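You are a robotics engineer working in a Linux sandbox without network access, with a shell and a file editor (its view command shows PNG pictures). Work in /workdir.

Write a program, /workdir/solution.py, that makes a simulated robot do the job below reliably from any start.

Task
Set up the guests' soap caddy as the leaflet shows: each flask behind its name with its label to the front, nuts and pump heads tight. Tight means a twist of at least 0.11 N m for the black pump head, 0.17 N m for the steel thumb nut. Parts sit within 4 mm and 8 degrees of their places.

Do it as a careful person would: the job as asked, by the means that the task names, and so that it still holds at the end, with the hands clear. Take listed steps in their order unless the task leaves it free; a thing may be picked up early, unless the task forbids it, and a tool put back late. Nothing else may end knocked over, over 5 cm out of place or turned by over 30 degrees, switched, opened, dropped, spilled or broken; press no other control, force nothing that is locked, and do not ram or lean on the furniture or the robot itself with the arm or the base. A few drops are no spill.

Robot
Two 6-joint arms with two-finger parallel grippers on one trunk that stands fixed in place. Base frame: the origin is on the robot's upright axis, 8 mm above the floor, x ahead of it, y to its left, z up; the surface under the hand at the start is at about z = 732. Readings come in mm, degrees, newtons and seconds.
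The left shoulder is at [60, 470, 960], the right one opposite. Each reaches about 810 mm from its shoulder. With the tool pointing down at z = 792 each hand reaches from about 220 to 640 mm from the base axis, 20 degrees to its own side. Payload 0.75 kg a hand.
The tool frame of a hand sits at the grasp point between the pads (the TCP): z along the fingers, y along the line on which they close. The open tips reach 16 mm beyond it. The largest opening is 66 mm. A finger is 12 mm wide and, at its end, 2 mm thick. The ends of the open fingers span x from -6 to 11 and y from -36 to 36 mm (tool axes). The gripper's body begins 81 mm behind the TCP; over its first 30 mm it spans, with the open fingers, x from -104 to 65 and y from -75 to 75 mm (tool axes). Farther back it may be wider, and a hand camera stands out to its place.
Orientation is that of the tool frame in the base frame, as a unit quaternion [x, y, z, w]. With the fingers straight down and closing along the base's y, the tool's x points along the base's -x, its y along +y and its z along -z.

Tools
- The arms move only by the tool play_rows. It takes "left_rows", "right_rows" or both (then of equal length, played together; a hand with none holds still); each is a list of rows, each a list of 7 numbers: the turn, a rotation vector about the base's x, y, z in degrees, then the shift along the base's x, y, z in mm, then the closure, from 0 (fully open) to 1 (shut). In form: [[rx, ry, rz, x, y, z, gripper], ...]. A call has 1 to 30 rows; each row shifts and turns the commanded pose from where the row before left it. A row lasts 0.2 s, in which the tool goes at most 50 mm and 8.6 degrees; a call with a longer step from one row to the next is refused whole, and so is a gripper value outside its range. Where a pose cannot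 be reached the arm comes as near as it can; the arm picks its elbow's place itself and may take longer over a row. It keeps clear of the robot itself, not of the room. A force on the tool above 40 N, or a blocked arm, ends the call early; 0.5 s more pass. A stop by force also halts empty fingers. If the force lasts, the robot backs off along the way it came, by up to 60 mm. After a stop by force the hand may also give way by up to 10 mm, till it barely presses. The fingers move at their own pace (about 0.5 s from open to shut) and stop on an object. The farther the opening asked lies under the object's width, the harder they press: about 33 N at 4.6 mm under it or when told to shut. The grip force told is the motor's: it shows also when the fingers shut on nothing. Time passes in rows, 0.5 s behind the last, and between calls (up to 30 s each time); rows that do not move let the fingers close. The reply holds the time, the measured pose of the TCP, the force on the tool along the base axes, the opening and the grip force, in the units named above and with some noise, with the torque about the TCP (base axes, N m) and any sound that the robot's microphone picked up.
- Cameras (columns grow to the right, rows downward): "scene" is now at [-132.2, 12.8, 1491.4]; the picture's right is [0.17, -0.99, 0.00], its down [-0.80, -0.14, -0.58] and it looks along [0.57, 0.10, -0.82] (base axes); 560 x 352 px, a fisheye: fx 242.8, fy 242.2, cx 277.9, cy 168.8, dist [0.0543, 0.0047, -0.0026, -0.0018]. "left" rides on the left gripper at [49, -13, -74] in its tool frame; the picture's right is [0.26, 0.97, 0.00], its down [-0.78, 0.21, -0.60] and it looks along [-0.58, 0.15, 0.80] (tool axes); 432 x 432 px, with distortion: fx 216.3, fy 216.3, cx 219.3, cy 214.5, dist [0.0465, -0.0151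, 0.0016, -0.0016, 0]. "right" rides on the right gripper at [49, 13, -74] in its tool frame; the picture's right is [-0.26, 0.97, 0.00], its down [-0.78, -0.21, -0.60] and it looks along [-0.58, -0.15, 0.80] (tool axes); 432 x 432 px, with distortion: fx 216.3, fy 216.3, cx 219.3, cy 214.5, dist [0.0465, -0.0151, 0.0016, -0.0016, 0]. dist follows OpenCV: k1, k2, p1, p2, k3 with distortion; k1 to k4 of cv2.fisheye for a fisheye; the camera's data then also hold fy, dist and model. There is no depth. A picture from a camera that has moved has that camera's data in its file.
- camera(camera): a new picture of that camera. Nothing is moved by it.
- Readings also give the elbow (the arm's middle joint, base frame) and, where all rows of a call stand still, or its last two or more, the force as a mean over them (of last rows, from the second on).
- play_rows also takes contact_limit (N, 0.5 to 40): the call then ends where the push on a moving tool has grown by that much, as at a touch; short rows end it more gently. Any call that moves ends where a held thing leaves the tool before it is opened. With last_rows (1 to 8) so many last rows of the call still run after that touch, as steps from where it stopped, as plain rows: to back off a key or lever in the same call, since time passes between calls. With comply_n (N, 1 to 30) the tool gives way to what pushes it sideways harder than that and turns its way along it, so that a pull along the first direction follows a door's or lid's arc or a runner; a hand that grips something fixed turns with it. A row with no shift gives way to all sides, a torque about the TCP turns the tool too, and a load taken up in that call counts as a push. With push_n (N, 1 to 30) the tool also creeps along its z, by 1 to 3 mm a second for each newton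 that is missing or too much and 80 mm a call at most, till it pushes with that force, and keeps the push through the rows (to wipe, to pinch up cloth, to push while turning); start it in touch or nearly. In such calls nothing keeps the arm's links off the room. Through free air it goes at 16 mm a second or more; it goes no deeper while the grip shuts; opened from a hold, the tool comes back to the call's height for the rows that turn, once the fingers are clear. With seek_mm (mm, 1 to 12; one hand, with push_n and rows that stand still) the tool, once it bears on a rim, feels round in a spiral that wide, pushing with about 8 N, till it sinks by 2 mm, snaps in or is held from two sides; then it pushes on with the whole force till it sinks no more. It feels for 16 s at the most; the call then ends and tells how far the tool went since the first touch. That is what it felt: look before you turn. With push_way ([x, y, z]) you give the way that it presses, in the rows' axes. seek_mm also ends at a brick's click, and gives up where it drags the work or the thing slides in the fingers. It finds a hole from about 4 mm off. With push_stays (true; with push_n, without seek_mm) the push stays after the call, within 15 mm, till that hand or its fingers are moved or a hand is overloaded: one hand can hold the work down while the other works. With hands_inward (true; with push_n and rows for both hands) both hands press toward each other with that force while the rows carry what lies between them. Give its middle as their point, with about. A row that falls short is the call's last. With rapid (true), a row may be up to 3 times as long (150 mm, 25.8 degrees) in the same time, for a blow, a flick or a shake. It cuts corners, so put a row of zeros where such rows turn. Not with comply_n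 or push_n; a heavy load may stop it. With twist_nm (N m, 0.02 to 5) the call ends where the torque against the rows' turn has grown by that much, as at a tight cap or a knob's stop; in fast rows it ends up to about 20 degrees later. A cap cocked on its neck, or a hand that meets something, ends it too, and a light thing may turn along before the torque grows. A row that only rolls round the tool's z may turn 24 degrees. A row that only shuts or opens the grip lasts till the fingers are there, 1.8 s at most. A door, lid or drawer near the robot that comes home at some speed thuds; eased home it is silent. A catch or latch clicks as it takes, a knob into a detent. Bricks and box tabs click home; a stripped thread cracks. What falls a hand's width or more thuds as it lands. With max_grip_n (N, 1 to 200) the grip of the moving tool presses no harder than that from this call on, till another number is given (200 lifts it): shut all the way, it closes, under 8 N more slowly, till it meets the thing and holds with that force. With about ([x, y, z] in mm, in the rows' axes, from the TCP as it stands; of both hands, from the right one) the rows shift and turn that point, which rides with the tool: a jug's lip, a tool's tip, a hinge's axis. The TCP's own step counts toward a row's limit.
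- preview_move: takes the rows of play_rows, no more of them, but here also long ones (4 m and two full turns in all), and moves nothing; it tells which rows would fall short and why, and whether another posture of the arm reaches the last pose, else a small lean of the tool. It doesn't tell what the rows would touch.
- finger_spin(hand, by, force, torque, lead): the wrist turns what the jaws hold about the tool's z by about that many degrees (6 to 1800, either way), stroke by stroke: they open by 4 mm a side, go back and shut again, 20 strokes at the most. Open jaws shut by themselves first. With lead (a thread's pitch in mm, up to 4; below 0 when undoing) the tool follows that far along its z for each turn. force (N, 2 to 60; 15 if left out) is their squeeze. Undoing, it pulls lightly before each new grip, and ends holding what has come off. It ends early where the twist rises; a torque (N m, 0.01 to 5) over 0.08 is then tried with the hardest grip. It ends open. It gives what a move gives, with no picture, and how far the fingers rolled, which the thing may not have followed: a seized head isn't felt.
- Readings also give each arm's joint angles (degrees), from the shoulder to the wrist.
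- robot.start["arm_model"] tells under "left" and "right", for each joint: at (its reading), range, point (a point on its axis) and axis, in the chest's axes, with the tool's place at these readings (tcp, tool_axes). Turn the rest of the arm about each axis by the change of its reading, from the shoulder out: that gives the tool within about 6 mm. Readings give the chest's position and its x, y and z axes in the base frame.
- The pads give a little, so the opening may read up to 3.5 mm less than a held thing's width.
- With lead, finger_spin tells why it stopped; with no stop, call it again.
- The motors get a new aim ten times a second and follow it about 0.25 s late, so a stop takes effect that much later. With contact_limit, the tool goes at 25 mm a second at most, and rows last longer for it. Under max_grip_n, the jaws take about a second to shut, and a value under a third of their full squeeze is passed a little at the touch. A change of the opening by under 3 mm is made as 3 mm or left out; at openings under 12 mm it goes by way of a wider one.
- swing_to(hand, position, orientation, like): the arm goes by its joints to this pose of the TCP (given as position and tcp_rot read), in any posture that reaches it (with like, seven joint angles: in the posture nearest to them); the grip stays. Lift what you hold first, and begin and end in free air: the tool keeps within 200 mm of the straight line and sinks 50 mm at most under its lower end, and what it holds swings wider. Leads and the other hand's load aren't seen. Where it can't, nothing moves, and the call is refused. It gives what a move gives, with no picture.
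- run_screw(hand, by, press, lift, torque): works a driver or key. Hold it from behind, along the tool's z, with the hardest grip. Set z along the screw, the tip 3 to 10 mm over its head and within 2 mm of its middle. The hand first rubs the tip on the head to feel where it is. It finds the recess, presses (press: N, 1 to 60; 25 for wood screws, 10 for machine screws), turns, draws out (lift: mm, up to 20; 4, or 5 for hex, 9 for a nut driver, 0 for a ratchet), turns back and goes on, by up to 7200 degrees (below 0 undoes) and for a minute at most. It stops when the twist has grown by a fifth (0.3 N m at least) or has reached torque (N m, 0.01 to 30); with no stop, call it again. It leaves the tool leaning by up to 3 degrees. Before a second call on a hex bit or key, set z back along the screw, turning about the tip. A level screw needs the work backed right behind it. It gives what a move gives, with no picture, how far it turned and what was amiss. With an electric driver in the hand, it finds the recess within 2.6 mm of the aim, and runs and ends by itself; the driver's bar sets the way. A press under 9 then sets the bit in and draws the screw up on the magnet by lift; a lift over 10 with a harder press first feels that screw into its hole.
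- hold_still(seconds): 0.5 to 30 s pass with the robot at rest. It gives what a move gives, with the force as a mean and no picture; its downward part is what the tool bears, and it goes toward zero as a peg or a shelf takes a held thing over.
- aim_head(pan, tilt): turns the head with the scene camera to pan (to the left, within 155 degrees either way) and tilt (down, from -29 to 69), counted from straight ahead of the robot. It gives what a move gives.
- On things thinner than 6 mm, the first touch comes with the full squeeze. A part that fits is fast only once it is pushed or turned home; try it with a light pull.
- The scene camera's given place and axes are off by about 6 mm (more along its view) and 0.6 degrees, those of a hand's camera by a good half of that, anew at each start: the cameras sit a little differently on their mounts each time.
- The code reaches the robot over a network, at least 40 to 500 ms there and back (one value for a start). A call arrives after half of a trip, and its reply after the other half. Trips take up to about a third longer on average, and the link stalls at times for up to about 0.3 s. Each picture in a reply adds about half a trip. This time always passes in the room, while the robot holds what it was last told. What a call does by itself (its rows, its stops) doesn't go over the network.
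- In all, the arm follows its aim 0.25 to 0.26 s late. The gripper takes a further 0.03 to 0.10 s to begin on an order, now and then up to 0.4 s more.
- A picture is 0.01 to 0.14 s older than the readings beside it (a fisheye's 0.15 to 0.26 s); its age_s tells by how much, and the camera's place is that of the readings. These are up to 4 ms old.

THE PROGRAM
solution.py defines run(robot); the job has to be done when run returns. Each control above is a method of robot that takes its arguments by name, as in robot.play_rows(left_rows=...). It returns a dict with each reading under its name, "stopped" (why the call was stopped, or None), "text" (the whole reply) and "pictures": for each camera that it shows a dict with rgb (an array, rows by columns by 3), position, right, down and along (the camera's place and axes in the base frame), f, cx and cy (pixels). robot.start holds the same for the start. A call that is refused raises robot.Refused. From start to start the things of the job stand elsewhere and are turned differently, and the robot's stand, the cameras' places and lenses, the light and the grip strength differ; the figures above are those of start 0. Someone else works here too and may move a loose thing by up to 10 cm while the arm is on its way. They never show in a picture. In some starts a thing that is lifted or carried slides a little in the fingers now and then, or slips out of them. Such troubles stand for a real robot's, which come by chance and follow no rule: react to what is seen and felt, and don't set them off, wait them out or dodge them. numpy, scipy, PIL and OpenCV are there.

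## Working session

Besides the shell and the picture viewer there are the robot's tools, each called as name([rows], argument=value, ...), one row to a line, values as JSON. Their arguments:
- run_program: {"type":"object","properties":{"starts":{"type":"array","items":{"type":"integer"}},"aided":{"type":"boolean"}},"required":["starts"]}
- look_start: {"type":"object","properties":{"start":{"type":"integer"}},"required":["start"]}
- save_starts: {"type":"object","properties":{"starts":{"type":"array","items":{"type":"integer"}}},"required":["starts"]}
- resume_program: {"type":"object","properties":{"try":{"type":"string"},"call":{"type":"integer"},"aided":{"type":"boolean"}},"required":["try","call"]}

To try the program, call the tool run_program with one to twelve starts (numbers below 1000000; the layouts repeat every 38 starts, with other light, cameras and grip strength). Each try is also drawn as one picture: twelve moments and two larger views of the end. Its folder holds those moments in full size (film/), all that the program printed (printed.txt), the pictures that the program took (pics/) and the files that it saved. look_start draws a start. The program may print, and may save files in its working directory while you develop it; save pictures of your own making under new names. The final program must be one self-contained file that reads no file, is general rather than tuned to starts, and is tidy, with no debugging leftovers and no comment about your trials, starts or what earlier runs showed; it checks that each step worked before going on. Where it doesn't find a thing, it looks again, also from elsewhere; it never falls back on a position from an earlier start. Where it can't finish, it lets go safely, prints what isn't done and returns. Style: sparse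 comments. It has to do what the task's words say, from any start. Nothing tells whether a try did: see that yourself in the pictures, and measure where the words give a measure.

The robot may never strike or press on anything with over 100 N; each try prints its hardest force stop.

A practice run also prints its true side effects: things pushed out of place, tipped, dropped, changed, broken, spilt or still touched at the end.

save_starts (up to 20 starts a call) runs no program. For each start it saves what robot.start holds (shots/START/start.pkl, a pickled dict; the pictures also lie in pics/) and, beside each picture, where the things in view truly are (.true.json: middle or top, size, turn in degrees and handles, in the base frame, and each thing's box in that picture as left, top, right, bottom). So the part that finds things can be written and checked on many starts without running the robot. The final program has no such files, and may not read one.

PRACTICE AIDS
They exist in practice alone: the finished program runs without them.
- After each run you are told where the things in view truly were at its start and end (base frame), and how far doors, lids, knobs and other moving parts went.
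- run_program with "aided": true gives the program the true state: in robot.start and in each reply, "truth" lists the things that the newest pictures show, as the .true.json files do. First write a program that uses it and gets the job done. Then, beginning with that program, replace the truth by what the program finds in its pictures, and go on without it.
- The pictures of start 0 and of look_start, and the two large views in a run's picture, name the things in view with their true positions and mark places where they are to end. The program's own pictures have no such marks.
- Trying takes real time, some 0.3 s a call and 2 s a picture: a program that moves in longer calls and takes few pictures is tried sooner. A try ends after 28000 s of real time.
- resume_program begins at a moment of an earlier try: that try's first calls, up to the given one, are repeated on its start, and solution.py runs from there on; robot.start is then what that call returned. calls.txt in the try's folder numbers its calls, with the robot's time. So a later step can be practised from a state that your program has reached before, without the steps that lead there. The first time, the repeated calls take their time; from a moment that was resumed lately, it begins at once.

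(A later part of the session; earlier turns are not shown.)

```bash
cd /workdir; cat src/80_job.py
```

```text
# ---------------------------------------------------------------- the job

ATTEMPTS = 6


class Job(Worker):
    def __init__(self, robot):
        super().__init__(robot)
        self.done, self.setbacks = {}, Counter()
        self.surveys, self.surveyed, self.unsure = 0, False, True

    def begin(self):
        for hand, arm in self.arms.items():
            arm.follow([raised(arm.tool, max(1060 - arm.tool[2, 3], 0))])
            arm.drive(np.linspace(arm.joints, joints_for(hand, park_pose(hand)), 12)[1:])
        self.call("aim_head", pan=0, tilt=50)
        for hand in HANDS:
            self.gauge_camera(hand)

    def survey(self):
        pictures = self.tour((0, 40, -30)[self.surveys % 3])
        self.surveys += 1
        self.take_stock(pictures, [*self.done.values(), *map(self.load, HANDS)])

    def miss(self, name, task):
        """How far a part is from its seat: tilt, yaw, sideways and upward."""
        pose = inverse(task.local) @ self.world.pose(name, task.holder)
        yaw = 0 if name in NUTS else min(abs(wrap(yaw_of(pose) - k)) for k in task.yaws)
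        return vec(tilt_of(pose), yaw, norm(pose[:2, 3]), pose[2, 3])

    def part_for(self, task):
        """The part in the hand or on this seat, else one that stands near, else one that lies."""
        world = self.world
        begun = [k for step in STEPS for k in step if k.title in self.turned and k.title != task.title]
        names = [name for name in task.parts if name not in self.done.values() and not any(self.is_on(name, k) for k in begun)]
        known = [name for name in names if name in world.local and task.holder in world.local]
        name = min(known, default=names[0], key=lambda k: (
            not self.held(k), self.miss(k, task)[0] > 45, self.miss(k, task)[2]))
        if name in PUMPS and not self.held(name) and (not known or tilt_of(world.pose(name)) > 45):
            if known or "stand" in world.local:
                points = (apply(world.pose(name), CORNERS[name]) if known
                          else apply(world.pose("stand"), box(SLOTS, (-45, 0, 45), (25,))))
                self.search(self.close_ups(points, 4, name if known else None), name)
        if name not in world.local or task.holder not in world.local:
            raise Setback(f"the {kind(name)} or its place is not to be seen")
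        return name

    def is_on(self, name, task):
        return self.world.parent.get(name) == task.holder and self.miss(name, task)[2] < 10

    def perform(self, task):
        name, grip = self.part_for(task), None
        if name in FLASKS and not self.held(name):
            self.find_label(name)
        if not (self.is_on(name, task) and (task.title in self.turned or np.all(self.miss(name, task) < (4, 7, 3.5, 3)))):
            self.turned.pop(task.title, None)
            self.bring(name, seats_of(task))
            grip = self.held(name)
            if kind(name) not in THREADS:
                self.let_go(name, task.holder)
        if kind(name) in THREADS:
            if grip:
                self.park(other(grip.hand))
            self.leave_on(task.holder, name)
            self.turned.setdefault(task.title, 0)
            self.screw(name, task, grip)
        self.inspect(name, task)
        self.done[task.title] = name

    def inspect(self, name, task):
        world, thread = self.world, THREADS.get(kind(name))
        sunk = thread.pitch * thread.angle / 360 if thread else 0
        yaw = yaw_of(world.pose(name, task.holder))
        seat = task.local @ shift(0, 0, -sunk) @ spin(yaw if thread else 90 * round(yaw / 90))
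        world.place(name, seat, (0.4, 0.4, 2, 0.5, 0.5, 1.5) if thread else (1, 0.8, 2, 1.5, 1.5, 1.5), task.holder)
        top = apply(world.pose(name), CORNERS[name][1::2])
        if name == "dish":
            guesses = [seat] + [seat @ astray for astray in ON_RIM]
            seen = self.choose(self.close_ups(top, 3, name), name, task.holder, guesses, (0.4, 0.4, 0.6, 1.2, 1.2, 0.4))
        else:
            seen = any([self.see(hand, name) for hand in HANDS]) or self.weigh(self.close_ups(top, 2, name), name) > 0
        if not seen:
            raise Setback(f"the {name} is not in its place")
        if name in FLASKS:
            self.find_label(name)
        self.trace("left", name, task.holder, task.local)
        if np.any(self.miss(name, task) > (5, 180 if thread else 7, 3.5, (5 if name in NUTS else 3) - sunk)):
            raise Setback(f"the {name} does not sit right")
        play = 1.2 if name in FLASKS else 0.5
        world.pin(name, task.holder, seat, (0.4, 0.4, FREE, play, play, 0.5))

    def regain(self, hand):
        """After a setback: takes a hand clear, with its part if it still has one that is not stuck."""
        world, arm, name = self.world, self.arms[hand], self.load(hand)
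        arm.relax()
        if name and self.has_hold(hand):
            height = apply(world.pose(name, "table"), CORNERS[name])[:, 2].min()
            rise = np.clip(190 - height, 0, lift_from(None, name))
            if not arm.follow([world.within_reach(hand, raised(arm.tool, rise * k / 4), FULL_SPAN) for k in (1, 2, 3, 4)], pace=12):
                if self.find_in_hand(name, hand):
                    return
                self.set_down(name)
        if name:
            world.forget(name)
        if hand in self.grips and (name or Room(world).gaps(bulk_for(FULL_OPENING), arm.tool).min() < 25):
            self.withdraw(hand)

    def find_in_hand(self, name, hand):
        """Finds out how far a part has swung between the pads. Tells whether it could."""
        world, pictures = self.world, [self.picture(hand)]
        if self.watch(other(hand), name, apply(world.pose(name), CORNERS[name])):
            pictures.append(self.picture(other(hand)))
        kept = world.state()
        swings = (0,) if name in NUTS else (0, -12, 12, -25, 25, -45, 45, -70, 70)
        guesses = [shift(PAD) @ turn(0, swing, 0) @ shift(-PAD) @ world.local[name] for swing in swings]
        found = self.choose(pictures, name, hand, guesses, vec(1.5, 5, 1.5, 4, 0.3, 4) * play_of(name))
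        if found:
            world.labels.update(kept["labels"])
        else:
            world.restore(kept)
        return found

    def set_down(self, name):
        planner = Planner(self.world, name, self.held(name))
        places = some(planner.stops(), 200) + some(planner.free_spots(LYING["pump"] * (name in PUMPS)), 200)
        move = planner.direct(places, planner.first)
        if not move.grip:
            raise Setback(f"no place to set the {name} down")
        self.put(name, move.grip.hand, move.holder, move.local)
        self.let_go(name, move.holder)

    def recover(self):
        """Takes stock anew, unless a part is still in hand and there was a survey last time."""
        for hand in HANDS:
            self.regain(hand)
        loads = [self.load(hand) for hand in HANDS if self.load(hand)]
        self.surveyed = not (loads and self.surveyed)
        if self.surveyed:
            for name in set(loads).difference(PUMPS):
                self.set_down(name)
            self.survey()

    def work(self):
        for step in STEPS:
            while waiting := [task for task in step if task.title not in self.done]:
                if all(self.setbacks[task.title] >= ATTEMPTS for task in waiting):
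                    return
                self.attempt(waiting)

    def attempt(self, tasks):
        task = min(tasks, key=lambda task: self.setbacks[task.title])
        try:
            if self.unsure:
                self.recover()
                self.unsure = False
            task = min((task for task in tasks if self.setbacks[task.title] < ATTEMPTS), key=self.precedence)
            self.perform(task)
            self.finished(task)
        except (Setback, self.robot.Refused) as setback:
            print(f"Setback at the {task.title}: {setback}")
            self.setbacks[task.title] += 1
            self.unsure = True

    def precedence(self, task):
        """A part in the hand comes first. Seats are filled from the side that is far from the loose parts."""
        world = self.world
        loose = [world.pose(name)[:3, 3] for name in world.things()
                 if kind(name) == kind(task.parts[0]) and name not in self.done.values()]
        far = norm((world.pose(task.holder) @ task.local)[:3, 3] - np.mean(loose, axis=0)) if loose and task.holder in world.local else 0
        return not any(map(self.held, task.parts)), self.setbacks[task.title] // 2, -far

    def lay_down(self, name):
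        """Lowers a part on the spot until something bears it."""
        self.arms[self.world.parent[name]].play([vec(0, 0, 0, 0, 0, -12)] * 30, contact_limit=TOUCH + 3)
        self.let_go(name, "table")

    def finish(self):
        """Leaves both hands empty and clear of the work."""
        for release, hand in itertools.product((self.set_down, self.set_down, self.lay_down), HANDS):
            try:
                if release == self.set_down:
                    self.regain(hand)
                if self.load(hand):
                    release(self.load(hand))
                self.park(hand)
            except (Setback, self.robot.Refused) as setback:
                print(setback)
        undone = [task.title for step in STEPS for task in step if task.title not in self.done]
        print("Not done: " + ", ".join(undone) if undone else "The caddy is set up.")


def run(robot):
    job = Job(robot)
    try:
        job.begin()
        job.work()
    finally:
        job.finish()
```

```bash
cd /workdir; cat src/10_geometry.py src/20_solids.py src/25_parts.py
```

```text
"""Sets up the soap caddy: drip dish, flasks, lock plate, thumb nuts, pump heads.

Solid models of the parts are fitted to the edges in the pictures. One Kalman filter holds the
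places of the parts and the errors of arms and cameras, and the hands are steered by it.
Lengths are in mm, angles in degrees, poses are 4 x 4 matrices.
"""
import copy
import functools
import itertools
from collections import Counter, namedtuple

import cv2
import numpy as np
from scipy.sparse.csgraph import dijkstra
from scipy.spatial import ConvexHull, cKDTree
from scipy.spatial.transform import Rotation

HANDS = ("left", "right")
RAD = np.pi / 180
BLOCKED = 1e3
norm = np.linalg.norm


# ---------------------------------------------------------------- poses and kinematics

def vec(*numbers):
    return np.array(numbers, float)


UP = vec(0, 0, 1)
DOWNWARD = np.diag([-1.0, 1.0, -1.0, 1.0])


def unit(v):
    return v / (norm(v, axis=-1, keepdims=True) + 1e-12)


def wrap(angle, period=360):
    return (angle + period / 2) % period - period / 2


def shift(*xyz):
    pose = np.eye(4)
    pose[:3, 3] = np.ravel(xyz)
    return pose


def turn(*rotvec):
    pose = np.eye(4)
    pose[:3, :3] = cv2.Rodrigues(np.ravel(rotvec) * RAD)[0]
    return pose


def spin(angle):
    return turn(0, 0, angle)


def inverse(pose):
    result = np.eye(4)
    result[:3, :3] = pose[:3, :3].T
    result[:3, 3] = -pose[:3, 3] @ pose[:3, :3]
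    return result


def apply(pose, points):
    return np.asarray(points) @ pose[:3, :3].T + pose[:3, 3]


def rotvec_of(pose):
    return Rotation.from_matrix(pose[:3, :3]).as_rotvec(degrees=True)


def heading(v):
    return np.arctan2(v[1], v[0]) / RAD


def yaw_of(pose):
    return heading(pose[:3, 0])


def tilt_of(pose):
    return np.arccos(np.clip(pose[2, 2], -1, 1)) / RAD


def nudged(pose, step):
    """The pose turned about its own origin by step[:3] and shifted by step[3:], in outer axes."""
    result = turn(step[:3]) @ pose
    result[:3, 3] = pose[:3, 3] + step[3:]
    return result


def step_between(start, end):
    return np.r_[rotvec_of(end[:3, :3] @ start[:3, :3].T), end[:3, 3] - start[:3, 3]]


def raised(pose, height):
    return shift(0, 0, height) @ pose


def twists(origin, axes=np.eye(3)):
    """Base-frame twists of turns about the axes through the origin and of shifts along them."""
    result = np.zeros((6, 6))
    result[:3, :3] = axes * RAD
    result[3:, :3] = np.cross(origin, axes.T).T * RAD
    result[3:, 3:] = axes
    return result


SHOULDER = {"left": vec(60, 470, 960), "right": vec(60, -470, 960)}
SIDE = {"left": 1, "right": -1}
UPPER_ARM, FOREARM, FULL_SPAN, HAND_LENGTH, ELBOW_BEND = 305.9, 300.0, 602, 199.7, 11.3
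JOINT_LOW, JOINT_HIGH = vec(-150, -95, 32, -165, 15, -167), vec(150, 67, 165, 165, 121, 167)


def joints_for(hand, pose):
    """The six joint angles (signs as on the right arm) for one or many tool poses, or the nearest to them."""
    wrist = pose[..., :3, 3] - pose[..., :3, 2] * HAND_LENGTH - SHOULDER[hand]
    (x, y, z), rows = wrist.T, pose[..., :3, :3].T.swapaxes(0, 1)
    span = np.clip(norm(wrist, axis=-1), 60, UPPER_ARM + FOREARM - 0.1)
    waist, slope = np.arctan2(y, x), np.arctan2(np.hypot(x, y), z)
    upper = slope - np.arccos((UPPER_ARM ** 2 + span ** 2 - FOREARM ** 2) / (2 * UPPER_ARM * span))
    fore = slope + np.arccos((FOREARM ** 2 + span ** 2 - UPPER_ARM ** 2) / (2 * FOREARM * span))
    outward, across = np.cos(waist) * rows[0] + np.sin(waist) * rows[1], np.cos(waist) * rows[1] - np.sin(waist) * rows[0]
    under, along = np.cos(fore) * outward - np.sin(fore) * rows[2], np.sin(fore) * outward + np.cos(fore) * rows[2]
    return np.array([waist, upper - ELBOW_BEND * RAD, fore - upper + ELBOW_BEND * RAD, np.arctan2(across[2], under[2]),
                     np.arccos(np.clip(along[2], -1, 1)), np.arctan2(along[1], -along[0])]).T / RAD


def arm_frames(hand, q):
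    """Frames of the six joints, then the tool's."""
    waist = shift(SHOULDER[hand]) @ spin(q[0])
    upper = waist @ turn(0, q[1] + ELBOW_BEND, 0)
    elbow = upper @ shift(0, 0, UPPER_ARM) @ turn(0, q[2] - ELBOW_BEND, 0)
    fore = elbow @ shift(0, 0, FOREARM) @ spin(q[3])
    wrist = fore @ turn(0, q[4], 0)
    roll = wrist @ spin(q[5])
    return waist, upper, elbow, fore, wrist, roll, roll @ shift(0, 0, HAND_LENGTH)


def joint_twists(frames):
    axes = np.array([frame[:3, k] for frame, k in zip(frames, (2, 1, 1, 2, 1, 2))])
    points = np.array([frame[:3, 3] for frame in frames[:6]])
    return np.hstack([axes, np.cross(points, axes)]).T * RAD
# ---------------------------------------------------------------- solid models

# Brightness range against the table's, then blueness and greenness.
FINISH = {
    "table": (0.6, 1.1, 0, 0),
    "black": (0.0, 0.15, 0, 0),
    "black top": (0.16, 0.5, 0, 0),
    "steel": (0.51, 2.0, -0.2, 0),
    "silver": (0.3, 2.0, -0.2, 0),
    "knurl": (0.2, 0.59, -0.1, 0),
    "post": (0.2, 0.59, 0, 0),
    "grey": (0.55, 1.6, -0.2, 0),
    "label": (0.7, 1.6, -0.3, 0),
    "paper": (1.11, 2.0, -0.2, 0),
    "teal": (0.1, 0.58, 0.5, 0.35),
    "pink": (0.3, 1.0, -0.5, -0.25),
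    "orange": (0.3, 1.0, -1.0, 0),
}
FINISHES = list(FINISH)
TONES = np.array(list(FINISH.values()))
# Weights of brightness, blueness and greenness, and a bias.
TINTS = {"black": (-4, 0, 0, 2.2), "bare": (1.5, 15, 0, 0.1),
         "teal": (0, 0, 12.5, -0.75), "pink": (0, 6, -25, -0.25), "orange": (0, -5, 7.5, -1.6)}


class Solid:
    """A convex body, less some convex holes that open to its outside."""

    def __init__(self, points, finish="black", holes=(), drawn=True, top=None):
        self.points, self.holes, self.drawn = np.asarray(points, float), holes, drawn
        self.finish, self.top = FINISHES.index(finish), FINISHES.index(top or finish)
        hull = ConvexHull(self.points)
        self.planes = np.unique(hull.equations.round(5), axis=0)
        self.middle = (self.points.min(0) + self.points.max(0)) / 2
        self.radius = norm(self.points - self.middle, axis=1).max()
        face, corner = np.nonzero(hull.neighbors > np.arange(len(hull.neighbors))[:, None])
        sides = hull.equations[np.c_[face, hull.neighbors[face, corner]]]
        ends = np.c_[hull.simplices[face, (corner + 1) % 3], hull.simplices[face, (corner + 2) % 3]]
        bend = np.sum(sides[:, 0, :3] * sides[:, 1, :3], axis=1)
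        real = bend < 0.9999
        self.sides, self.ends, self.sharp = sides[real], self.points[ends[real]], bend[real] < 0.6

    def edges(self, eye):
        facing = self.sides[..., :3] @ eye + self.sides[..., 3] > 0
        seen = (facing[:, 0] != facing[:, 1]) | (self.sharp & facing[:, 0])
        return np.concatenate([self.ends[seen]] + [hole.ends[hole.sharp] for hole in self.holes])

    def passage(self, eye, rays):
        """Where rays enter and leave, and through which faces."""
        slope = rays @ self.planes[:, :3].T
        reach = -(self.planes[:, :3] @ eye + self.planes[:, 3]) / (slope + 1e-12)
        entries, exits = np.where(slope < 0, reach, 0), np.where(slope >= 0, reach, np.inf)
        return entries.max(1), exits.min(1), entries.argmax(1), exits.argmin(1)

    def hit(self, eye, rays):
        """Distance along each ray, and the surface's normal there."""
        near, far, face, _ = self.passage(eye, rays)
        normal = self.planes[face, :3]
        for hole in self.holes:
            start, end, _, wall = hole.passage(eye, rays)
            through = (start < near + 0.02) & (end > near)
            near[through], normal[through] = end[through], -hole.planes[wall[through], :3]
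        return np.where(near < far - 0.02, near, np.inf), normal


def box(x, y, z):
    """Corner points; x and y are ranges or half widths."""
    return np.array(list(itertools.product(*[(-k, k) if np.isscalar(k) else k for k in (x, y, z)])), float)


def lathe(profile, x=0.0, y=0.0, sides=20):
    """Points of a body of revolution from (radius, height) pairs."""
    angles = np.arange(sides) * 2 * np.pi / sides
    grow = 2 / (1 + np.cos(np.pi / sides))
    return np.array([(x + grow * r * np.cos(a), y + grow * r * np.sin(a), z) for r, z in profile for a in angles])


def rounded(half_x, half_y, profile):
    """Points of a rectangle that is widened by (radius, height) pairs."""
    return np.array([(sx * (half_x + r * np.cos(a)), sy * (half_y + r * np.sin(a)), z)
                     for r, z in profile for a in np.linspace(0, np.pi / 2, 4) for sx in (-1, 1) for sy in (-1, 1)])


def enclosed(solids, pose, points):
    own = apply(inverse(pose), points)
    return np.any([(own @ solid.planes[:, :3].T + solid.planes[:, 3]).max(-1) < 0 for solid in solids], axis=0)


def cast(bodies, eye, rays):
    """For rays from the eye into (solids, pose) bodies: distance, finish and number of the body hit."""
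    depth, finish, owner = np.full(len(rays), np.inf), np.zeros(len(rays), int), np.full(len(rays), -1)
    for number, (solids, pose) in enumerate(bodies):
        local_eye, local_rays = apply(inverse(pose), eye), rays @ pose[:3, :3]
        for solid in solids:
            offset = solid.middle - local_eye
            close = np.nonzero((local_rays @ offset) ** 2 > offset @ offset - solid.radius ** 2)[0]
            if len(close):
                reach, normal = solid.hit(local_eye, local_rays[close])
                nearer = reach < depth[close]
                close = close[nearer]
                depth[close], owner[close] = reach[nearer], number
                finish[close] = np.where(normal[nearer] @ pose[2, :3] > 0.8, solid.top, solid.finish)
    return depth, finish, owner
# ---------------------------------------------------------------- the parts
# In each part's own frame x runs along its length, -y is its front and z is up.

COLOURS = ("teal", "pink", "orange")
FLASKS = tuple(colour + " flask" for colour in COLOURS)
NUTS = ("first nut", "second nut")
PUMPS = ("first pump", "second pump", "third pump")
SLOTS, POSTS, ROW = (-62, 0, 62), (-112, 112), 25.25
BASE, FLOOR, RIM_TOP, POCKET_TOP, POST_TOP, STUD_TOP = 8, 10, 15.5, 44.3, 131, 146
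FLASK_TOP, PLATE_TOP, NUT_TOP, REST_TOP, STAND_TOP = 142, 6, 16, 14, 114

# start: height at which it takes; angle: from there until it is snug; snug, firm: twists in N m that end a stroke.
Thread = namedtuple("Thread", "start pitch angle snug firm")
THREADS = {"nut": Thread(143, 1, 2180, 0.1, 0.25), "pump": Thread(134, 3, 720, 0.12, 0.2)}

# The leaflet's steps; within a step the order is free. yaws: the ways in which a part may face.
Task = namedtuple("Task", "title parts holder local yaws")
STEPS = [[Task("drip dish", ["dish"], "caddy", shift(0, -31.1, FLOOR), (0, 180))],
         [Task(flask, [flask], "caddy", shift(x, ROW, FLOOR), (0,)) for flask, x in zip(FLASKS, SLOTS)],
         [Task("lock plate", ["plate"], "caddy", shift(0, ROW, POST_TOP), (0, 180))],
         [Task(side + " thumb nut", NUTS, "caddy", shift(x, ROW, THREADS["nut"].start), range(0, 360, 30))
          for side, x in zip(HANDS, POSTS)],
         [Task("pump head on the " + flask, PUMPS, flask, shift(0, 0, THREADS["pump"].start), (3,)) for flask in FLASKS]]


def caddy_solids():
    def walls(outer, inner, height):
        return Solid(box(*outer, (1, height)), holes=[Solid(box(*inner, (1, height)))], top="black top")

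    solids = [Solid(box(126, 55, (0, BASE))), walls((89.5, (-54, -8)), (86.5, (-51, -11.3)), RIM_TOP)]
    for x, colour in zip(SLOTS, COLOURS):
        solids.append(walls(*[((x - k, x + k), (ROW - k, ROW + k)) for k in (26.6, 24.6)], POCKET_TOP))
        solids.append(Solid(box((x - 23.5, x + 23.5), (ROW - 26.8, ROW - 26.6), (36, 43.3)), colour, drawn=False))
    for x in POSTS:
        solids.append(Solid(lathe([(6.1, 1), (6.1, POST_TOP - 0.7)], x, ROW), "post", top="silver"))
        solids.append(Solid(lathe([(2.6, POST_TOP - 3), (2.6, STUD_TOP)], x, ROW, 12), "post", top="silver"))
    return solids


def flask_solids(colour):
    body = np.r_[rounded(16, 16, [(4.5, 0), (6.5, 3), (6.5, 111), (5.2, 115)]), rounded(8, 8, [(5, 121.5)])]
    return [Solid(body, colour),
            Solid(lathe([(11.9, 119), (11.9, FLASK_TOP - 0.3)]), colour),
            Solid(lathe([(9, FLASK_TOP - 3), (9, FLASK_TOP - 0.1)])),
            Solid(box(17.6, (-22.7, -20), (44, 100)), "label")]


def pump_solids():
    ring = lathe([(2.8, 0)], sides=8)[:, [0, 2, 1]]
    knee = ring + [0, -23.3, 42.3]
    return [Solid(lathe([(15.9, 0), (15.9, 14.2), (5, 24)])),
            Solid(lathe([(3.6, 22), (3.6, 39)], sides=10)),
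            Solid(lathe([(10.4, 37.3), (10.4, 46.2), (8.9, 47.7)])),
            Solid(np.r_[ring + [0, -5, 42.8], knee]),
            Solid(np.r_[knee, apply(turn(45, 0, 0), 0.85 * ring) + [0, -28.2, 38.6]]),
            Solid(lathe([(2.1, -98), (2.1, 0)], sides=8), "grey")]


def finger_solids():
    """The finger on the tool's +y side when the jaws are shut."""
    knuckle = box((-22.2, 20.3), (6, 24.8), (-39.8,))
    bulge = [(16.8 + 10.3 * np.cos(a), y, -49 + 10.3 * np.sin(a))
             for a in np.linspace(-np.pi / 2, np.pi / 4, 6) for y in (7.8, 26.2)]
    return [Solid(np.r_[box((-1, 8.6), (0.4, 0.6), (16.3,)), knuckle]),
            Solid(np.r_[knuckle, box((-27.8,), (7.8, 26.3), (-56.6,)), bulge], drawn=False),
            Solid(box((-17.9, 18.8), (7.8, 26.3), (-71.7, -56.6)), drawn=False)]


SHAPES = {
    "caddy": caddy_solids(),
    "dish": [Solid(rounded(80, 13, [(3, 0), (5, 2), (5, 13.5)]), "table", top="steel")],
    "plate": [Solid(box(124, 21.1, (0, PLATE_TOP)), "table", top="silver", holes=[
        Solid(lathe([(r, 0), (r, PLATE_TOP)], x)) for r, places in ((13.5, SLOTS), (3.7, POSTS)) for x in places])],
    "rest": [Solid(box((x - 5, x + 5), 26, (0, REST_TOP - 0.5)), "table") for x in (-90, 90)]
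    + [Solid(box(86, 6, (0, 4)), "table")],
    "stand": [Solid(box(95, 40, (0, 5)), "grey"), Solid(box(89, 15.3, (106, STAND_TOP)), "grey"),
              Solid(box((-89, -84), 15, (1, 108)), "grey"), Solid(box((84, 89), 15, (1, 108)), "grey")],
    "leaflet": [Solid(np.r_[box(210, (-96.5, -93), (3,)), box(210, (57, 60), (265,))], "paper"),
                Solid(np.r_[box(200, (-90, 96.5), (0,)), box(200, (55,), (250,))], "grey", drawn=False)],
    **{flask: flask_solids(colour) for flask, colour in zip(FLASKS, COLOURS)},
    **dict.fromkeys(NUTS, [Solid(lathe([(11.5, 5), (11.5, 14.4)]), "knurl"), Solid(lathe([(7.3, 0), (7.3, 5.5)]), "knurl"),
                           Solid(lathe([(11.5, 14.4), (10.3, NUT_TOP)]), "post", top="silver")]),
    **dict.fromkeys(PUMPS, pump_solids()),
}
LYING = {"pump": [shift(0, 0, 18) @ turn(0, 99, 0) @ spin(roll) for roll in (20, 160)],
         "flask": [shift(0, 0, 22.5) @ turn(0, 90, 0) @ spin(roll) for roll in range(0, 360, 90)]}
# How the dish lies over its seat when a side or an end has stayed on the rim.
ON_RIM = ([shift(0, y, 2.75) @ turn(9 * np.sign(y), 0, 0) for y in (-8, -4, 4, 8)]
          + [shift(x, 0, 2.75) @ turn(0, -1.9 * np.sign(x), 0) for x in (-14, -7, 7, 14)])
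FINGERS = {side: [Solid(s.points * [1, side, 1], drawn=s.drawn) for s in finger_solids()] for side in (-1, 1)}
HAND = [Solid(box(22, 75, (-108, -79))), Solid(box((-38, 24), 27, (-130, -81))),
        Solid(lathe([(44, -230), (44, -128)], sides=8)), Solid(box((-106, -35), 23, (-135, -100))),
        Solid(np.r_[box((20, 65), 28, (-111, -81)), box((42, 56), 22, (-72,))])]
LINK = [Solid(box(35, 35, (-30, 330)))]
PLATFORM = [Solid(box((-200, 175), 610, (770, 834)))]
CAMERA_MOUNT = {"left": shift(48.3, -12.55, -74.45) @ turn(-31.2, -23.98, 72.4),
                "right": shift(49.5, 13.3, -73.35) @ turn(-25.72, -33.3, 100.8)}
FULL_OPENING = 66
PAD = vec(3.5, 0, 8)


def finger_bodies(tool, opening):
    return [(solids, tool @ shift(0, side * opening / 2, 0)) for side, solids in FINGERS.items()]
```

```bash
cd /workdir; cat src/30_pictures.py src/40_world.py
```

```text
# ---------------------------------------------------------------- pictures and their edges

def sample(image, pixels):
    flat = np.asarray(pixels, np.float32).reshape(-1, 2)
    padded = np.resize(flat, (len(flat) // 1024 + 1, 1024, 2))
    values = cv2.remap(image, padded, None, cv2.INTER_LINEAR, borderMode=cv2.BORDER_CONSTANT)
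    return values.reshape((-1,) + image.shape[2:])[:len(flat)].reshape(np.shape(pixels)[:-1] + image.shape[2:])


class Picture:
    def __init__(self, camera, data, readings):
        self.camera, self.readings, self.rgb = camera, readings, np.asarray(data["rgb"])[..., :3].astype(np.float32)
        self.given_pose = shift(data["position"])
        axes = np.array([data["right"], data["down"], data["along"]]).T
        self.given_pose[:3, :3] = Rotation.from_matrix(axes).as_matrix()
        self.pose = self.given_pose
        self.focal, self.centre = vec(data["f"], data.get("fy", data["f"])), vec(data["cx"], data["cy"])
        self.fisheye, self.lens = data.get("model") == "fisheye", np.array(data.get("dist", np.zeros(5)), float)
        red, green, blue = np.moveaxis(self.rgb / self.table_colour().astype(np.float32), 2, 0)
        light = (red + green + blue) / 3
        hues = cv2.GaussianBlur(np.dstack([blue - red, green - (red + blue) / 2, light + 0.3]), (0, 0), 0.9)
        self.tone = np.dstack([cv2.GaussianBlur(light, (0, 0), 0.6), hues[..., :2] / hues[..., 2:]])
        self.slopes = [cv2.Scharr(self.tone, cv2.CV_32F, *order) / 32 for order in ((1, 0), (0, 1))]
        self.grain = 0.004 + 2 * float(np.median(np.abs(self.slopes[0][..., 0])))
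        self.free = np.zeros(self.rgb.shape[:2], np.float32)
        self.free[3:-3, 3:-3] = 1

    def table_colour(self):
        """The table is the bluest of the large, light and even areas."""
        small = cv2.resize(self.rgb, None, fx=0.25, fy=0.25, interpolation=cv2.INTER_AREA)
        light = small.mean(2)
        even = cv2.morphologyEx(light, cv2.MORPH_GRADIENT, np.ones((3, 3))) < 0.15 * light
        colours = small[even & (light > 45) & (small[..., 0] > 0.5 * small[..., 1]) & (small.max(2) < 252)]
        if len(colours) < 20:
            return vec(130, 145, 155)
        blueness = colours[:, 2] / colours[:, 0]
        return np.median(colours[blueness >= 0.92 * np.percentile(blueness, 95)], axis=0)

    def to_pixels(self, local):
        if self.fisheye:
            off = norm(local[..., :2], axis=-1) + 1e-9
            angle = np.arctan2(off, local[..., 2])
            bent = local[..., :2] * (angle * np.polyval(np.r_[self.lens[::-1], 1], angle ** 2) / off)[..., None]
        else:
            flat = np.clip(local[..., :2] / np.maximum(local[..., 2:], 1.0), -1.35, 1.35)
            x, y = flat[..., 0], flat[..., 1]
            k1, k2, p1, p2, k3 = self.lens
            r2 = x * x + y * y
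            gain = 1 + r2 * (k1 + r2 * (k2 + r2 * k3)) + 2 * (p1 * y + p2 * x)
            bent = np.stack([x * gain + p2 * r2, y * gain + p1 * r2], axis=-1)
        return bent * self.focal + self.centre

    def project(self, points):
        return self.to_pixels(apply(inverse(self.pose), points))

    def rays(self, pixels):
        flat = ((np.asarray(pixels, float) - self.centre) / self.focal).reshape(-1, 1, 2)
        undo = cv2.fisheye.undistortPoints if self.fisheye else cv2.undistortPoints
        flat = undo(flat, np.eye(3), self.lens).reshape(-1, 2)
        return unit(np.c_[flat, np.ones(len(flat))]) @ self.pose[:3, :3].T

    def shows(self, points):
        ahead = unit(points - self.pose[:3, 3]) @ self.pose[:3, 2] > 0.4
        return ahead & (sample(self.free, self.project(points)) > 0.99)

    def tint(self, finish):
        """From 0 to 1, how much each pixel looks like a finish."""
        return np.clip(self.tone @ np.float32(TINTS[finish][:3]) + TINTS[finish][3], 0, 1)

    def cover(self, bodies, rim):
        hidden = np.zeros(self.free.shape, np.uint8)
        for solids, pose in bodies:
            for solid in solids:
                local = apply(inverse(self.pose) @ pose, solid.points)
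                pixels = local[:, :2] / np.maximum(local[:, 2:], 1) * self.focal * 1.015 + self.centre
                cv2.fillConvexPoly(hidden, cv2.convexHull(pixels.round().astype(np.int32)), 1)
        self.free *= 1 - cv2.dilate(hidden, np.ones((2 * rim + 1,) * 2))


class Outline:
    """Points on the edges that the first of the bodies should show in a picture."""

    def __init__(self, picture, bodies, count=1):
        eye, pixel = picture.pose[:3, 3], 1 / picture.focal[0]
        ends = np.concatenate([apply(pose, solid.edges(apply(inverse(pose), eye)))
                               for solids, pose in bodies[:count] for solid in solids if solid.drawn])
        lengths = norm(unit(ends[:, 0] - eye) - unit(ends[:, 1] - eye), axis=1) / pixel
        self.spacing = np.clip(lengths.sum() / 700, 1.5, 5)
        marks = np.arange(self.spacing / 2, lengths.sum() - 1e-6, self.spacing)
        edge = np.searchsorted(np.cumsum(lengths), marks)
        ways = ends[edge, 0] - ends[edge, 1]
        points = ends[edge, 1] + ways * ((np.cumsum(lengths)[edge] - marks) / lengths[edge])[:, None]
        keep = picture.shows(points)
        points, ways = points[keep], ways[keep]
        rays = unit(points - eye)
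        across = unit(np.cross(rays, ways))
        probes = np.concatenate([unit(rays + k * pixel * across) for k in (0, -1, 1)])
        depth, finish, _ = (k.reshape(3, -1) for k in cast(bodies, eye, probes))
        keep = (depth[0] > norm(points - eye, axis=1) - 1.5) & (finish[1] != finish[2])
        before, after = TONES[finish[1, keep]], TONES[finish[2, keep]]
        brighter = (after[:, 0] > before[:, 1]) * 1.0 - (before[:, 0] > after[:, 1])
        self.contrast = np.c_[brighter, 1.5 * unit(after[:, 2:] - before[:, 2:])].astype(np.float32)
        self.shiny = np.isin(finish[1:, keep], [FINISHES.index("silver"), FINISHES.index("post")]).any(0)
        self.worth = np.where(np.maximum(before[:, 1], after[:, 1]) > FINISH["black top"][1], 1, 0.3)
        self.picture, self.points = picture, points[keep]
        self.pixels = picture.project(self.points)
        self.motion = np.stack([picture.project(self.points + 0.01 * k) - self.pixels for k in np.eye(3)], axis=2) * 100
        along = unit(np.einsum("nij,nj->ni", self.motion, ways[keep]))
        self.normals = np.c_[-along[:, 1], along[:, 0]].astype(np.float32)
        pull = np.einsum("ni,nij->nj", self.normals, self.motion)
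        self.by_twist = np.c_[np.cross(self.points, pull), pull]

    def response(self, offsets, chosen=slice(None)):
        """How well the picture shows each point's edge at its pixel + offsets[..., point, :]."""
        dx, dy = (sample(slope, self.pixels[chosen] + offsets) for slope in self.picture.slopes)
        nx, ny, contrast = self.normals[chosen, :1], self.normals[chosen, 1:], self.contrast[chosen]
        across, along = dx * nx + dy * ny, dy * nx - dx * ny
        strength, askew = (np.einsum("...nc,nc->...n", k, contrast) for k in (across, along))
        strength = np.maximum(strength, 0)
        either_way = np.clip(np.abs(across[..., 0]) - np.abs(along[..., 0]), 0, 1.5 * strength + self.shiny[chosen])
        return strength + either_way * (contrast[:, 0] == 0), np.abs(askew)

    def candidates(self, reach):
        """Offsets along the normals of up to four edges near each point, and their credibility."""
        steps = np.arange(-reach - 0.5, reach + 0.6, 0.5)
        strength, askew = (k.T for k in self.response(steps[:, None, None] * self.normals))
        left, middle, right = strength[:, :-2], strength[:, 1:-1], strength[:, 2:]
        clear = np.maximum(middle - askew[:, 1:-1] - self.picture.grain, 0) * ((middle >= left) & (middle > right))
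        offsets = steps[1:-1] + np.clip(0.25 * (right - left) / np.maximum(2 * middle - left - right, 1e-9), -0.3, 0.3)
        credit = clear / (clear + self.picture.grain + 0.15 * clear.max(1, keepdims=True))
        best = np.argsort(-credit, axis=1)[:, :4]
        return np.take_along_axis(offsets, best, 1), np.take_along_axis(credit, best, 1)

    def search(self, spread):
        """The best match among the twists spread @ z, where z is standard normal."""
        chosen, rng = slice(None, None, len(self.points) // 130 + 1), np.random.default_rng(0)
        levers = np.cross(np.eye(3), self.points[chosen, None]).transpose(0, 2, 1)
        moves = np.concatenate([self.motion[chosen] @ levers, self.motion[chosen]], axis=2) @ spread
        _, sizes, ways = np.linalg.svd(moves.reshape(-1, 6) / np.sqrt(len(moves)), full_matrices=False)
        if sizes[0] < 1.3:
            return np.zeros(6)
        ways, sizes = ways[sizes > 0.6], sizes[sizes > 0.6]
        cell = 1.5 if sizes[0] > 8 else 1.0
        half = int(min(3 * sizes[0] + 3, 60) / cell)
        grid = np.stack(np.mgrid[-half:half + 1, -half:half + 1], axis=-1) * cell
        strength, askew = self.response(grid[:, :, None], chosen)
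        clear = np.maximum(strength - 1.5 * askew - self.picture.grain, 0)
        table = (clear / (clear + 0.03)).astype(np.float32)
        moves = (moves @ ways.T / cell).astype(np.float32)
        tries = np.r_[np.zeros((1, len(sizes))), rng.normal(size=(int(min(60 * sizes[0] ** 2, 6000)), len(sizes))) * 1.2]
        for slack, kept in ((3, 60), (1, 30), (0, 15), (0, 1)):
            slack = min(slack, int(sizes[0] / 3))
            loose = cv2.dilate(table, np.ones((2 * slack + 1,) * 2)).reshape(table.shape)
            i, j = (np.clip(np.rint(tries @ moves[:, k].T).astype(int) + half, 0, 2 * half) for k in (0, 1))
            score = loose[i, j, np.arange(len(moves))].mean(1) - 0.004 * np.sum(tries ** 2, axis=1)
            best = tries[np.argsort(-score)[:kept]]
            jitter = np.minimum((slack + 0.7) * cell / sizes, 1) / np.sqrt(len(sizes)) * 1.3
            tries = np.r_[best, np.repeat(best, 30, axis=0) + rng.normal(size=(30 * len(best), len(sizes))) * jitter]
        return best[0] @ ways


class Match:
    """Fits the first bodies to a picture's edges by a move of the frame, whose covariance is doubt."""

    def __init__(self, picture, bodies, frame, doubt, count=1):
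        self.score, self.length, self.pose, self.surprise = 0.0, 0.0, frame, 0.0
        root, axes = np.linalg.cholesky(doubt + 1e-6 * np.eye(6)), twists(frame[:3, 3], frame[:3, :3])
        outline = Outline(picture, bodies, count)
        if len(outline.points) < 8:
            return
        z = outline.search(axes @ root)
        for reach, widths in ((4, (1.8, 1.5, 1.2, 1.0)), (2, (0.9, 0.8, 0.7, 0.7))):
            moved = frame @ nudged(np.eye(4), root @ z) @ inverse(frame)
            outline = Outline(picture, [(s, moved @ pose) for s, pose in bodies[:count]] + bodies[count:], count)
            if len(outline.points) < 8:
                return
            offsets, credit = outline.candidates(reach)
            slopes = outline.by_twist @ twists((moved @ frame)[:3, 3], frame[:3, :3])
            offsets = offsets + (slopes @ root @ z)[:, None]
            for width in widths:
                shares = credit * np.exp(-0.5 * ((offsets - (slopes @ root @ z)[:, None]) / width) ** 2)
                total = shares.sum(1)
                self.agreement = total / (total + 0.15)
                # Neighbouring points err alike, so a whole outline counts as a few dozen measurements.
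                weights = self.agreement / (0.6 * width) ** 2 * min(outline.spacing / 8, 30 / len(total))
                self.information = slopes.T @ (slopes * weights[:, None])
                self.evidence = slopes.T @ (weights * (shares * offsets).sum(1) / (total + 1e-9))
                z = np.linalg.solve(np.eye(6) + root.T @ self.information @ root, root.T @ self.evidence)
        self.outline, self.pose, self.surprise = outline, frame @ nudged(np.eye(4), root @ z), norm(z)
        self.score = np.average(self.agreement, weights=outline.worth)
        self.length = outline.worth.sum() * outline.spacing
# ---------------------------------------------------------------- where everything is

FREE = 1e3
ARM_DOUBT = vec(1, 0.8, 0.8, 3, 1.3, 1.5, 0.5, 0.5, 0.5, 4, 4, 4)
HAND_DOUBT = vec(0.25, 0.25, 0.2, 0.8, 0.8, 0.8)


class World:
    """A Kalman filter over a tree of frames. Each frame has six errors: turns and shifts in its own axes."""

    def __init__(self):
        names = ["table", "scene camera", *SHAPES]
        names += [hand + piece for hand in HANDS for piece in (" joints", " shoulder", "", " camera")]
        self.slot = {name: slice(6 * k, 6 * k + 6) for k, name in enumerate(names)}
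        self.covariance = np.zeros((6 * len(names),) * 2)
        self.local, self.parent = {}, {}
        self.offsets = {hand: np.zeros(6) for hand in HANDS}
        self.reading, self.bent, self.labels, self.table_edge = {}, {}, {}, None
        self.place("table", shift(0, 0, 735), (0.03, 0.03, 0.01, 0.01, 0.01, 12))
        for hand in HANDS:
            self.place(hand + " shoulder", shift(SHOULDER[hand]), ARM_DOUBT[6:])
            self.place(hand + " joints", np.eye(4), ARM_DOUBT[:6], hand + " shoulder")
            self.place(hand, np.eye(4), HAND_DOUBT, hand + " joints")
            self.place(hand + " camera", CAMERA_MOUNT[hand], (0.4, 0.4, 0.4, 2.5, 2.5, 4.5), hand)

    def place(self, name, local, doubt, parent=None):
        slot = self.slot[name]
        self.local[name], self.parent[name] = local, parent
        self.covariance[slot], self.covariance[:, slot] = 0, 0
        self.covariance[slot, slot] = np.diag(np.square(doubt))

    def forget(self, name):
        for child in self.children(name):
            self.forget(child)
        for record in (self.local, self.parent, self.labels):
            record.pop(name, None)

    def state(self):
        return copy.deepcopy(vars(self))

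    def restore(self, state):
        vars(self).update(copy.deepcopy(state))

    def things(self):
        return [name for name in SHAPES if name in self.local]

    def children(self, name):
        return [thing for thing in self.things() if self.parent[thing] == name]

    def family(self, name):
        return [name] + [thing for child in self.children(name) for thing in self.family(child)]

    def pose(self, name, seen_from=None):
        pose = self.pose(self.parent[name]) @ self.local[name] if name else np.eye(4)
        return inverse(self.pose(seen_from)) @ pose if seen_from else pose

    def gain(self, name):
        """The frame's twist for each error."""
        if name is None:
            return np.zeros((6, len(self.covariance)))
        gain, pose = self.gain(self.parent[name]), self.pose(name)
        gain[:, self.slot[name]] = self.bent[name] if name in self.bent else twists(pose[:3, 3], pose[:3, :3])
        return gain

    def relative_gain(self, name, other, frame):
        return np.linalg.solve(twists(frame[:3, 3], frame[:3, :3]), self.gain(name) - self.gain(other))

    def doubt(self, name, other, frame):
        gain = self.relative_gain(name, other, frame)
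        return gain @ self.covariance @ gain.T

    def attach(self, name, parent):
        change = np.eye(len(self.covariance))
        change[self.slot[name]] = self.relative_gain(name, parent, self.pose(name))
        self.covariance = change @ self.covariance @ change.T
        self.local[name], self.parent[name] = self.pose(name, parent), parent

    def note_label(self, flask, signs):
        """Adds up the signs of a label on a flask's four faces, and makes the likeliest face its front."""
        signs = self.labels.get(flask, vec(0.01, 0, 0, 0)) + signs
        face, change, slot = signs.argmax(), np.eye(len(self.covariance)), self.slot[flask]
        change[slot, slot] = np.kron(np.eye(2), spin(-90 * face)[:3, :3])
        self.covariance = change @ self.covariance @ change.T
        self.local[flask], self.labels[flask] = self.local[flask] @ spin(90 * face), np.roll(signs, -face)

    def loosen(self, name, doubt):
        """Allows for an unseen move of a thing: about the pads in the tool's axes if it is held, else in the base's."""
        own, parent = self.pose(name), self.parent[name]
        frame = self.pose(parent) @ shift(PAD) if parent in HANDS else shift(own[:3, 3])
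        spread = np.linalg.solve(twists(own[:3, 3], own[:3, :3]), twists(frame[:3, 3], frame[:3, :3])) * doubt
        self.covariance[self.slot[name], self.slot[name]] += spread @ spread.T

    def correct(self, gain, information, evidence):
        """Takes in a measurement of gain @ errors, in information form."""
        cross = self.covariance @ gain.T
        weight = cross @ np.linalg.inv(np.eye(len(gain)) + information @ gain @ cross)
        self.covariance -= weight @ information @ cross.T
        self.covariance = (self.covariance + self.covariance.T) / 2
        errors = weight @ evidence
        for name in self.local:
            step = errors[self.slot[name]]
            self.local[name] = self.local[name] @ shift(step[3:]) @ turn(step[:3])
        for hand in HANDS:
            self.offsets[hand] += errors[self.slot[hand + " joints"]]
            self.read(hand, self.reading[hand])

    def pin(self, name, other, local, doubt):
        """Takes in that the thing has this pose in the other's frame, with these doubts along the pose's axes."""
        step = step_between(inverse(local) @ self.pose(name, other), np.eye(4))
        frame = self.pose(other) @ local @ shift(-step[3:])
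        information = np.diag(1 / np.square(doubt))
        self.correct(self.relative_gain(name, other, frame), information, information @ step)

    def read(self, hand, reading):
        """Takes in a new reading; the part of the hand's error that no offset explains changes with the way gone."""
        way = step_between(self.reading.get(hand, reading), reading)
        kept, slot = np.exp(-norm(way[:3]) / 90 - norm(way[3:]) / 300), self.slot[hand]
        self.covariance[slot] *= kept
        self.covariance[:, slot] *= kept
        self.covariance[slot, slot] += np.diag(HAND_DOUBT ** 2) * (1 - kept ** 2)
        self.local[hand] = nudged(np.eye(4), kept * step_between(np.eye(4), self.local[hand]))
        joints = joints_for(hand, reading)
        frames = arm_frames(hand, joints + self.offsets[hand])
        self.local[hand + " joints"] = shift(-SHOULDER[hand]) @ frames[-1] @ inverse(arm_frames(hand, joints)[-1]) @ reading
        self.reading[hand], self.bent[hand + " joints"] = reading, joint_twists(frames)

    def unbent(self, hand, tool):
        return shift(SHOULDER[hand]) @ inverse(self.local[hand + " shoulder"]) @ tool @ inverse(self.local[hand])

    def joints_at(self, hand, tool):
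        """What the joints read when the tool truly has this pose."""
        return joints_for(hand, self.unbent(hand, tool)) - self.offsets[hand]

    def within_reach(self, hand, tool, span=584):
        """The tool pose, drawn toward the shoulder if the wrist is too far from it."""
        wrist = apply(self.unbent(hand, tool), -HAND_LENGTH * UP) - SHOULDER[hand]
        excess = norm(wrist[:2]) - np.sqrt(max(span ** 2 - wrist[2] ** 2, 1))
        return shift(*(-max(excess, 0) * unit(wrist[:2])), 0) @ tool

    def tool_at(self, hand, joints):
        plain = arm_frames(hand, joints + self.offsets[hand])[-1]
        return self.local[hand + " shoulder"] @ shift(-SHOULDER[hand]) @ plain @ self.local[hand]

    def strain(self, hand, tool):
        """A cost that grows near the joints' limits."""
        joints = self.joints_at(hand, tool)
        margin = np.minimum(joints - JOINT_LOW, JOINT_HIGH - joints)
        return np.sum(np.maximum(1 - margin / vec(5, 6, 16, 10, 10, 6), 0) ** 2 + BLOCKED * (margin < 0), axis=-1)
```

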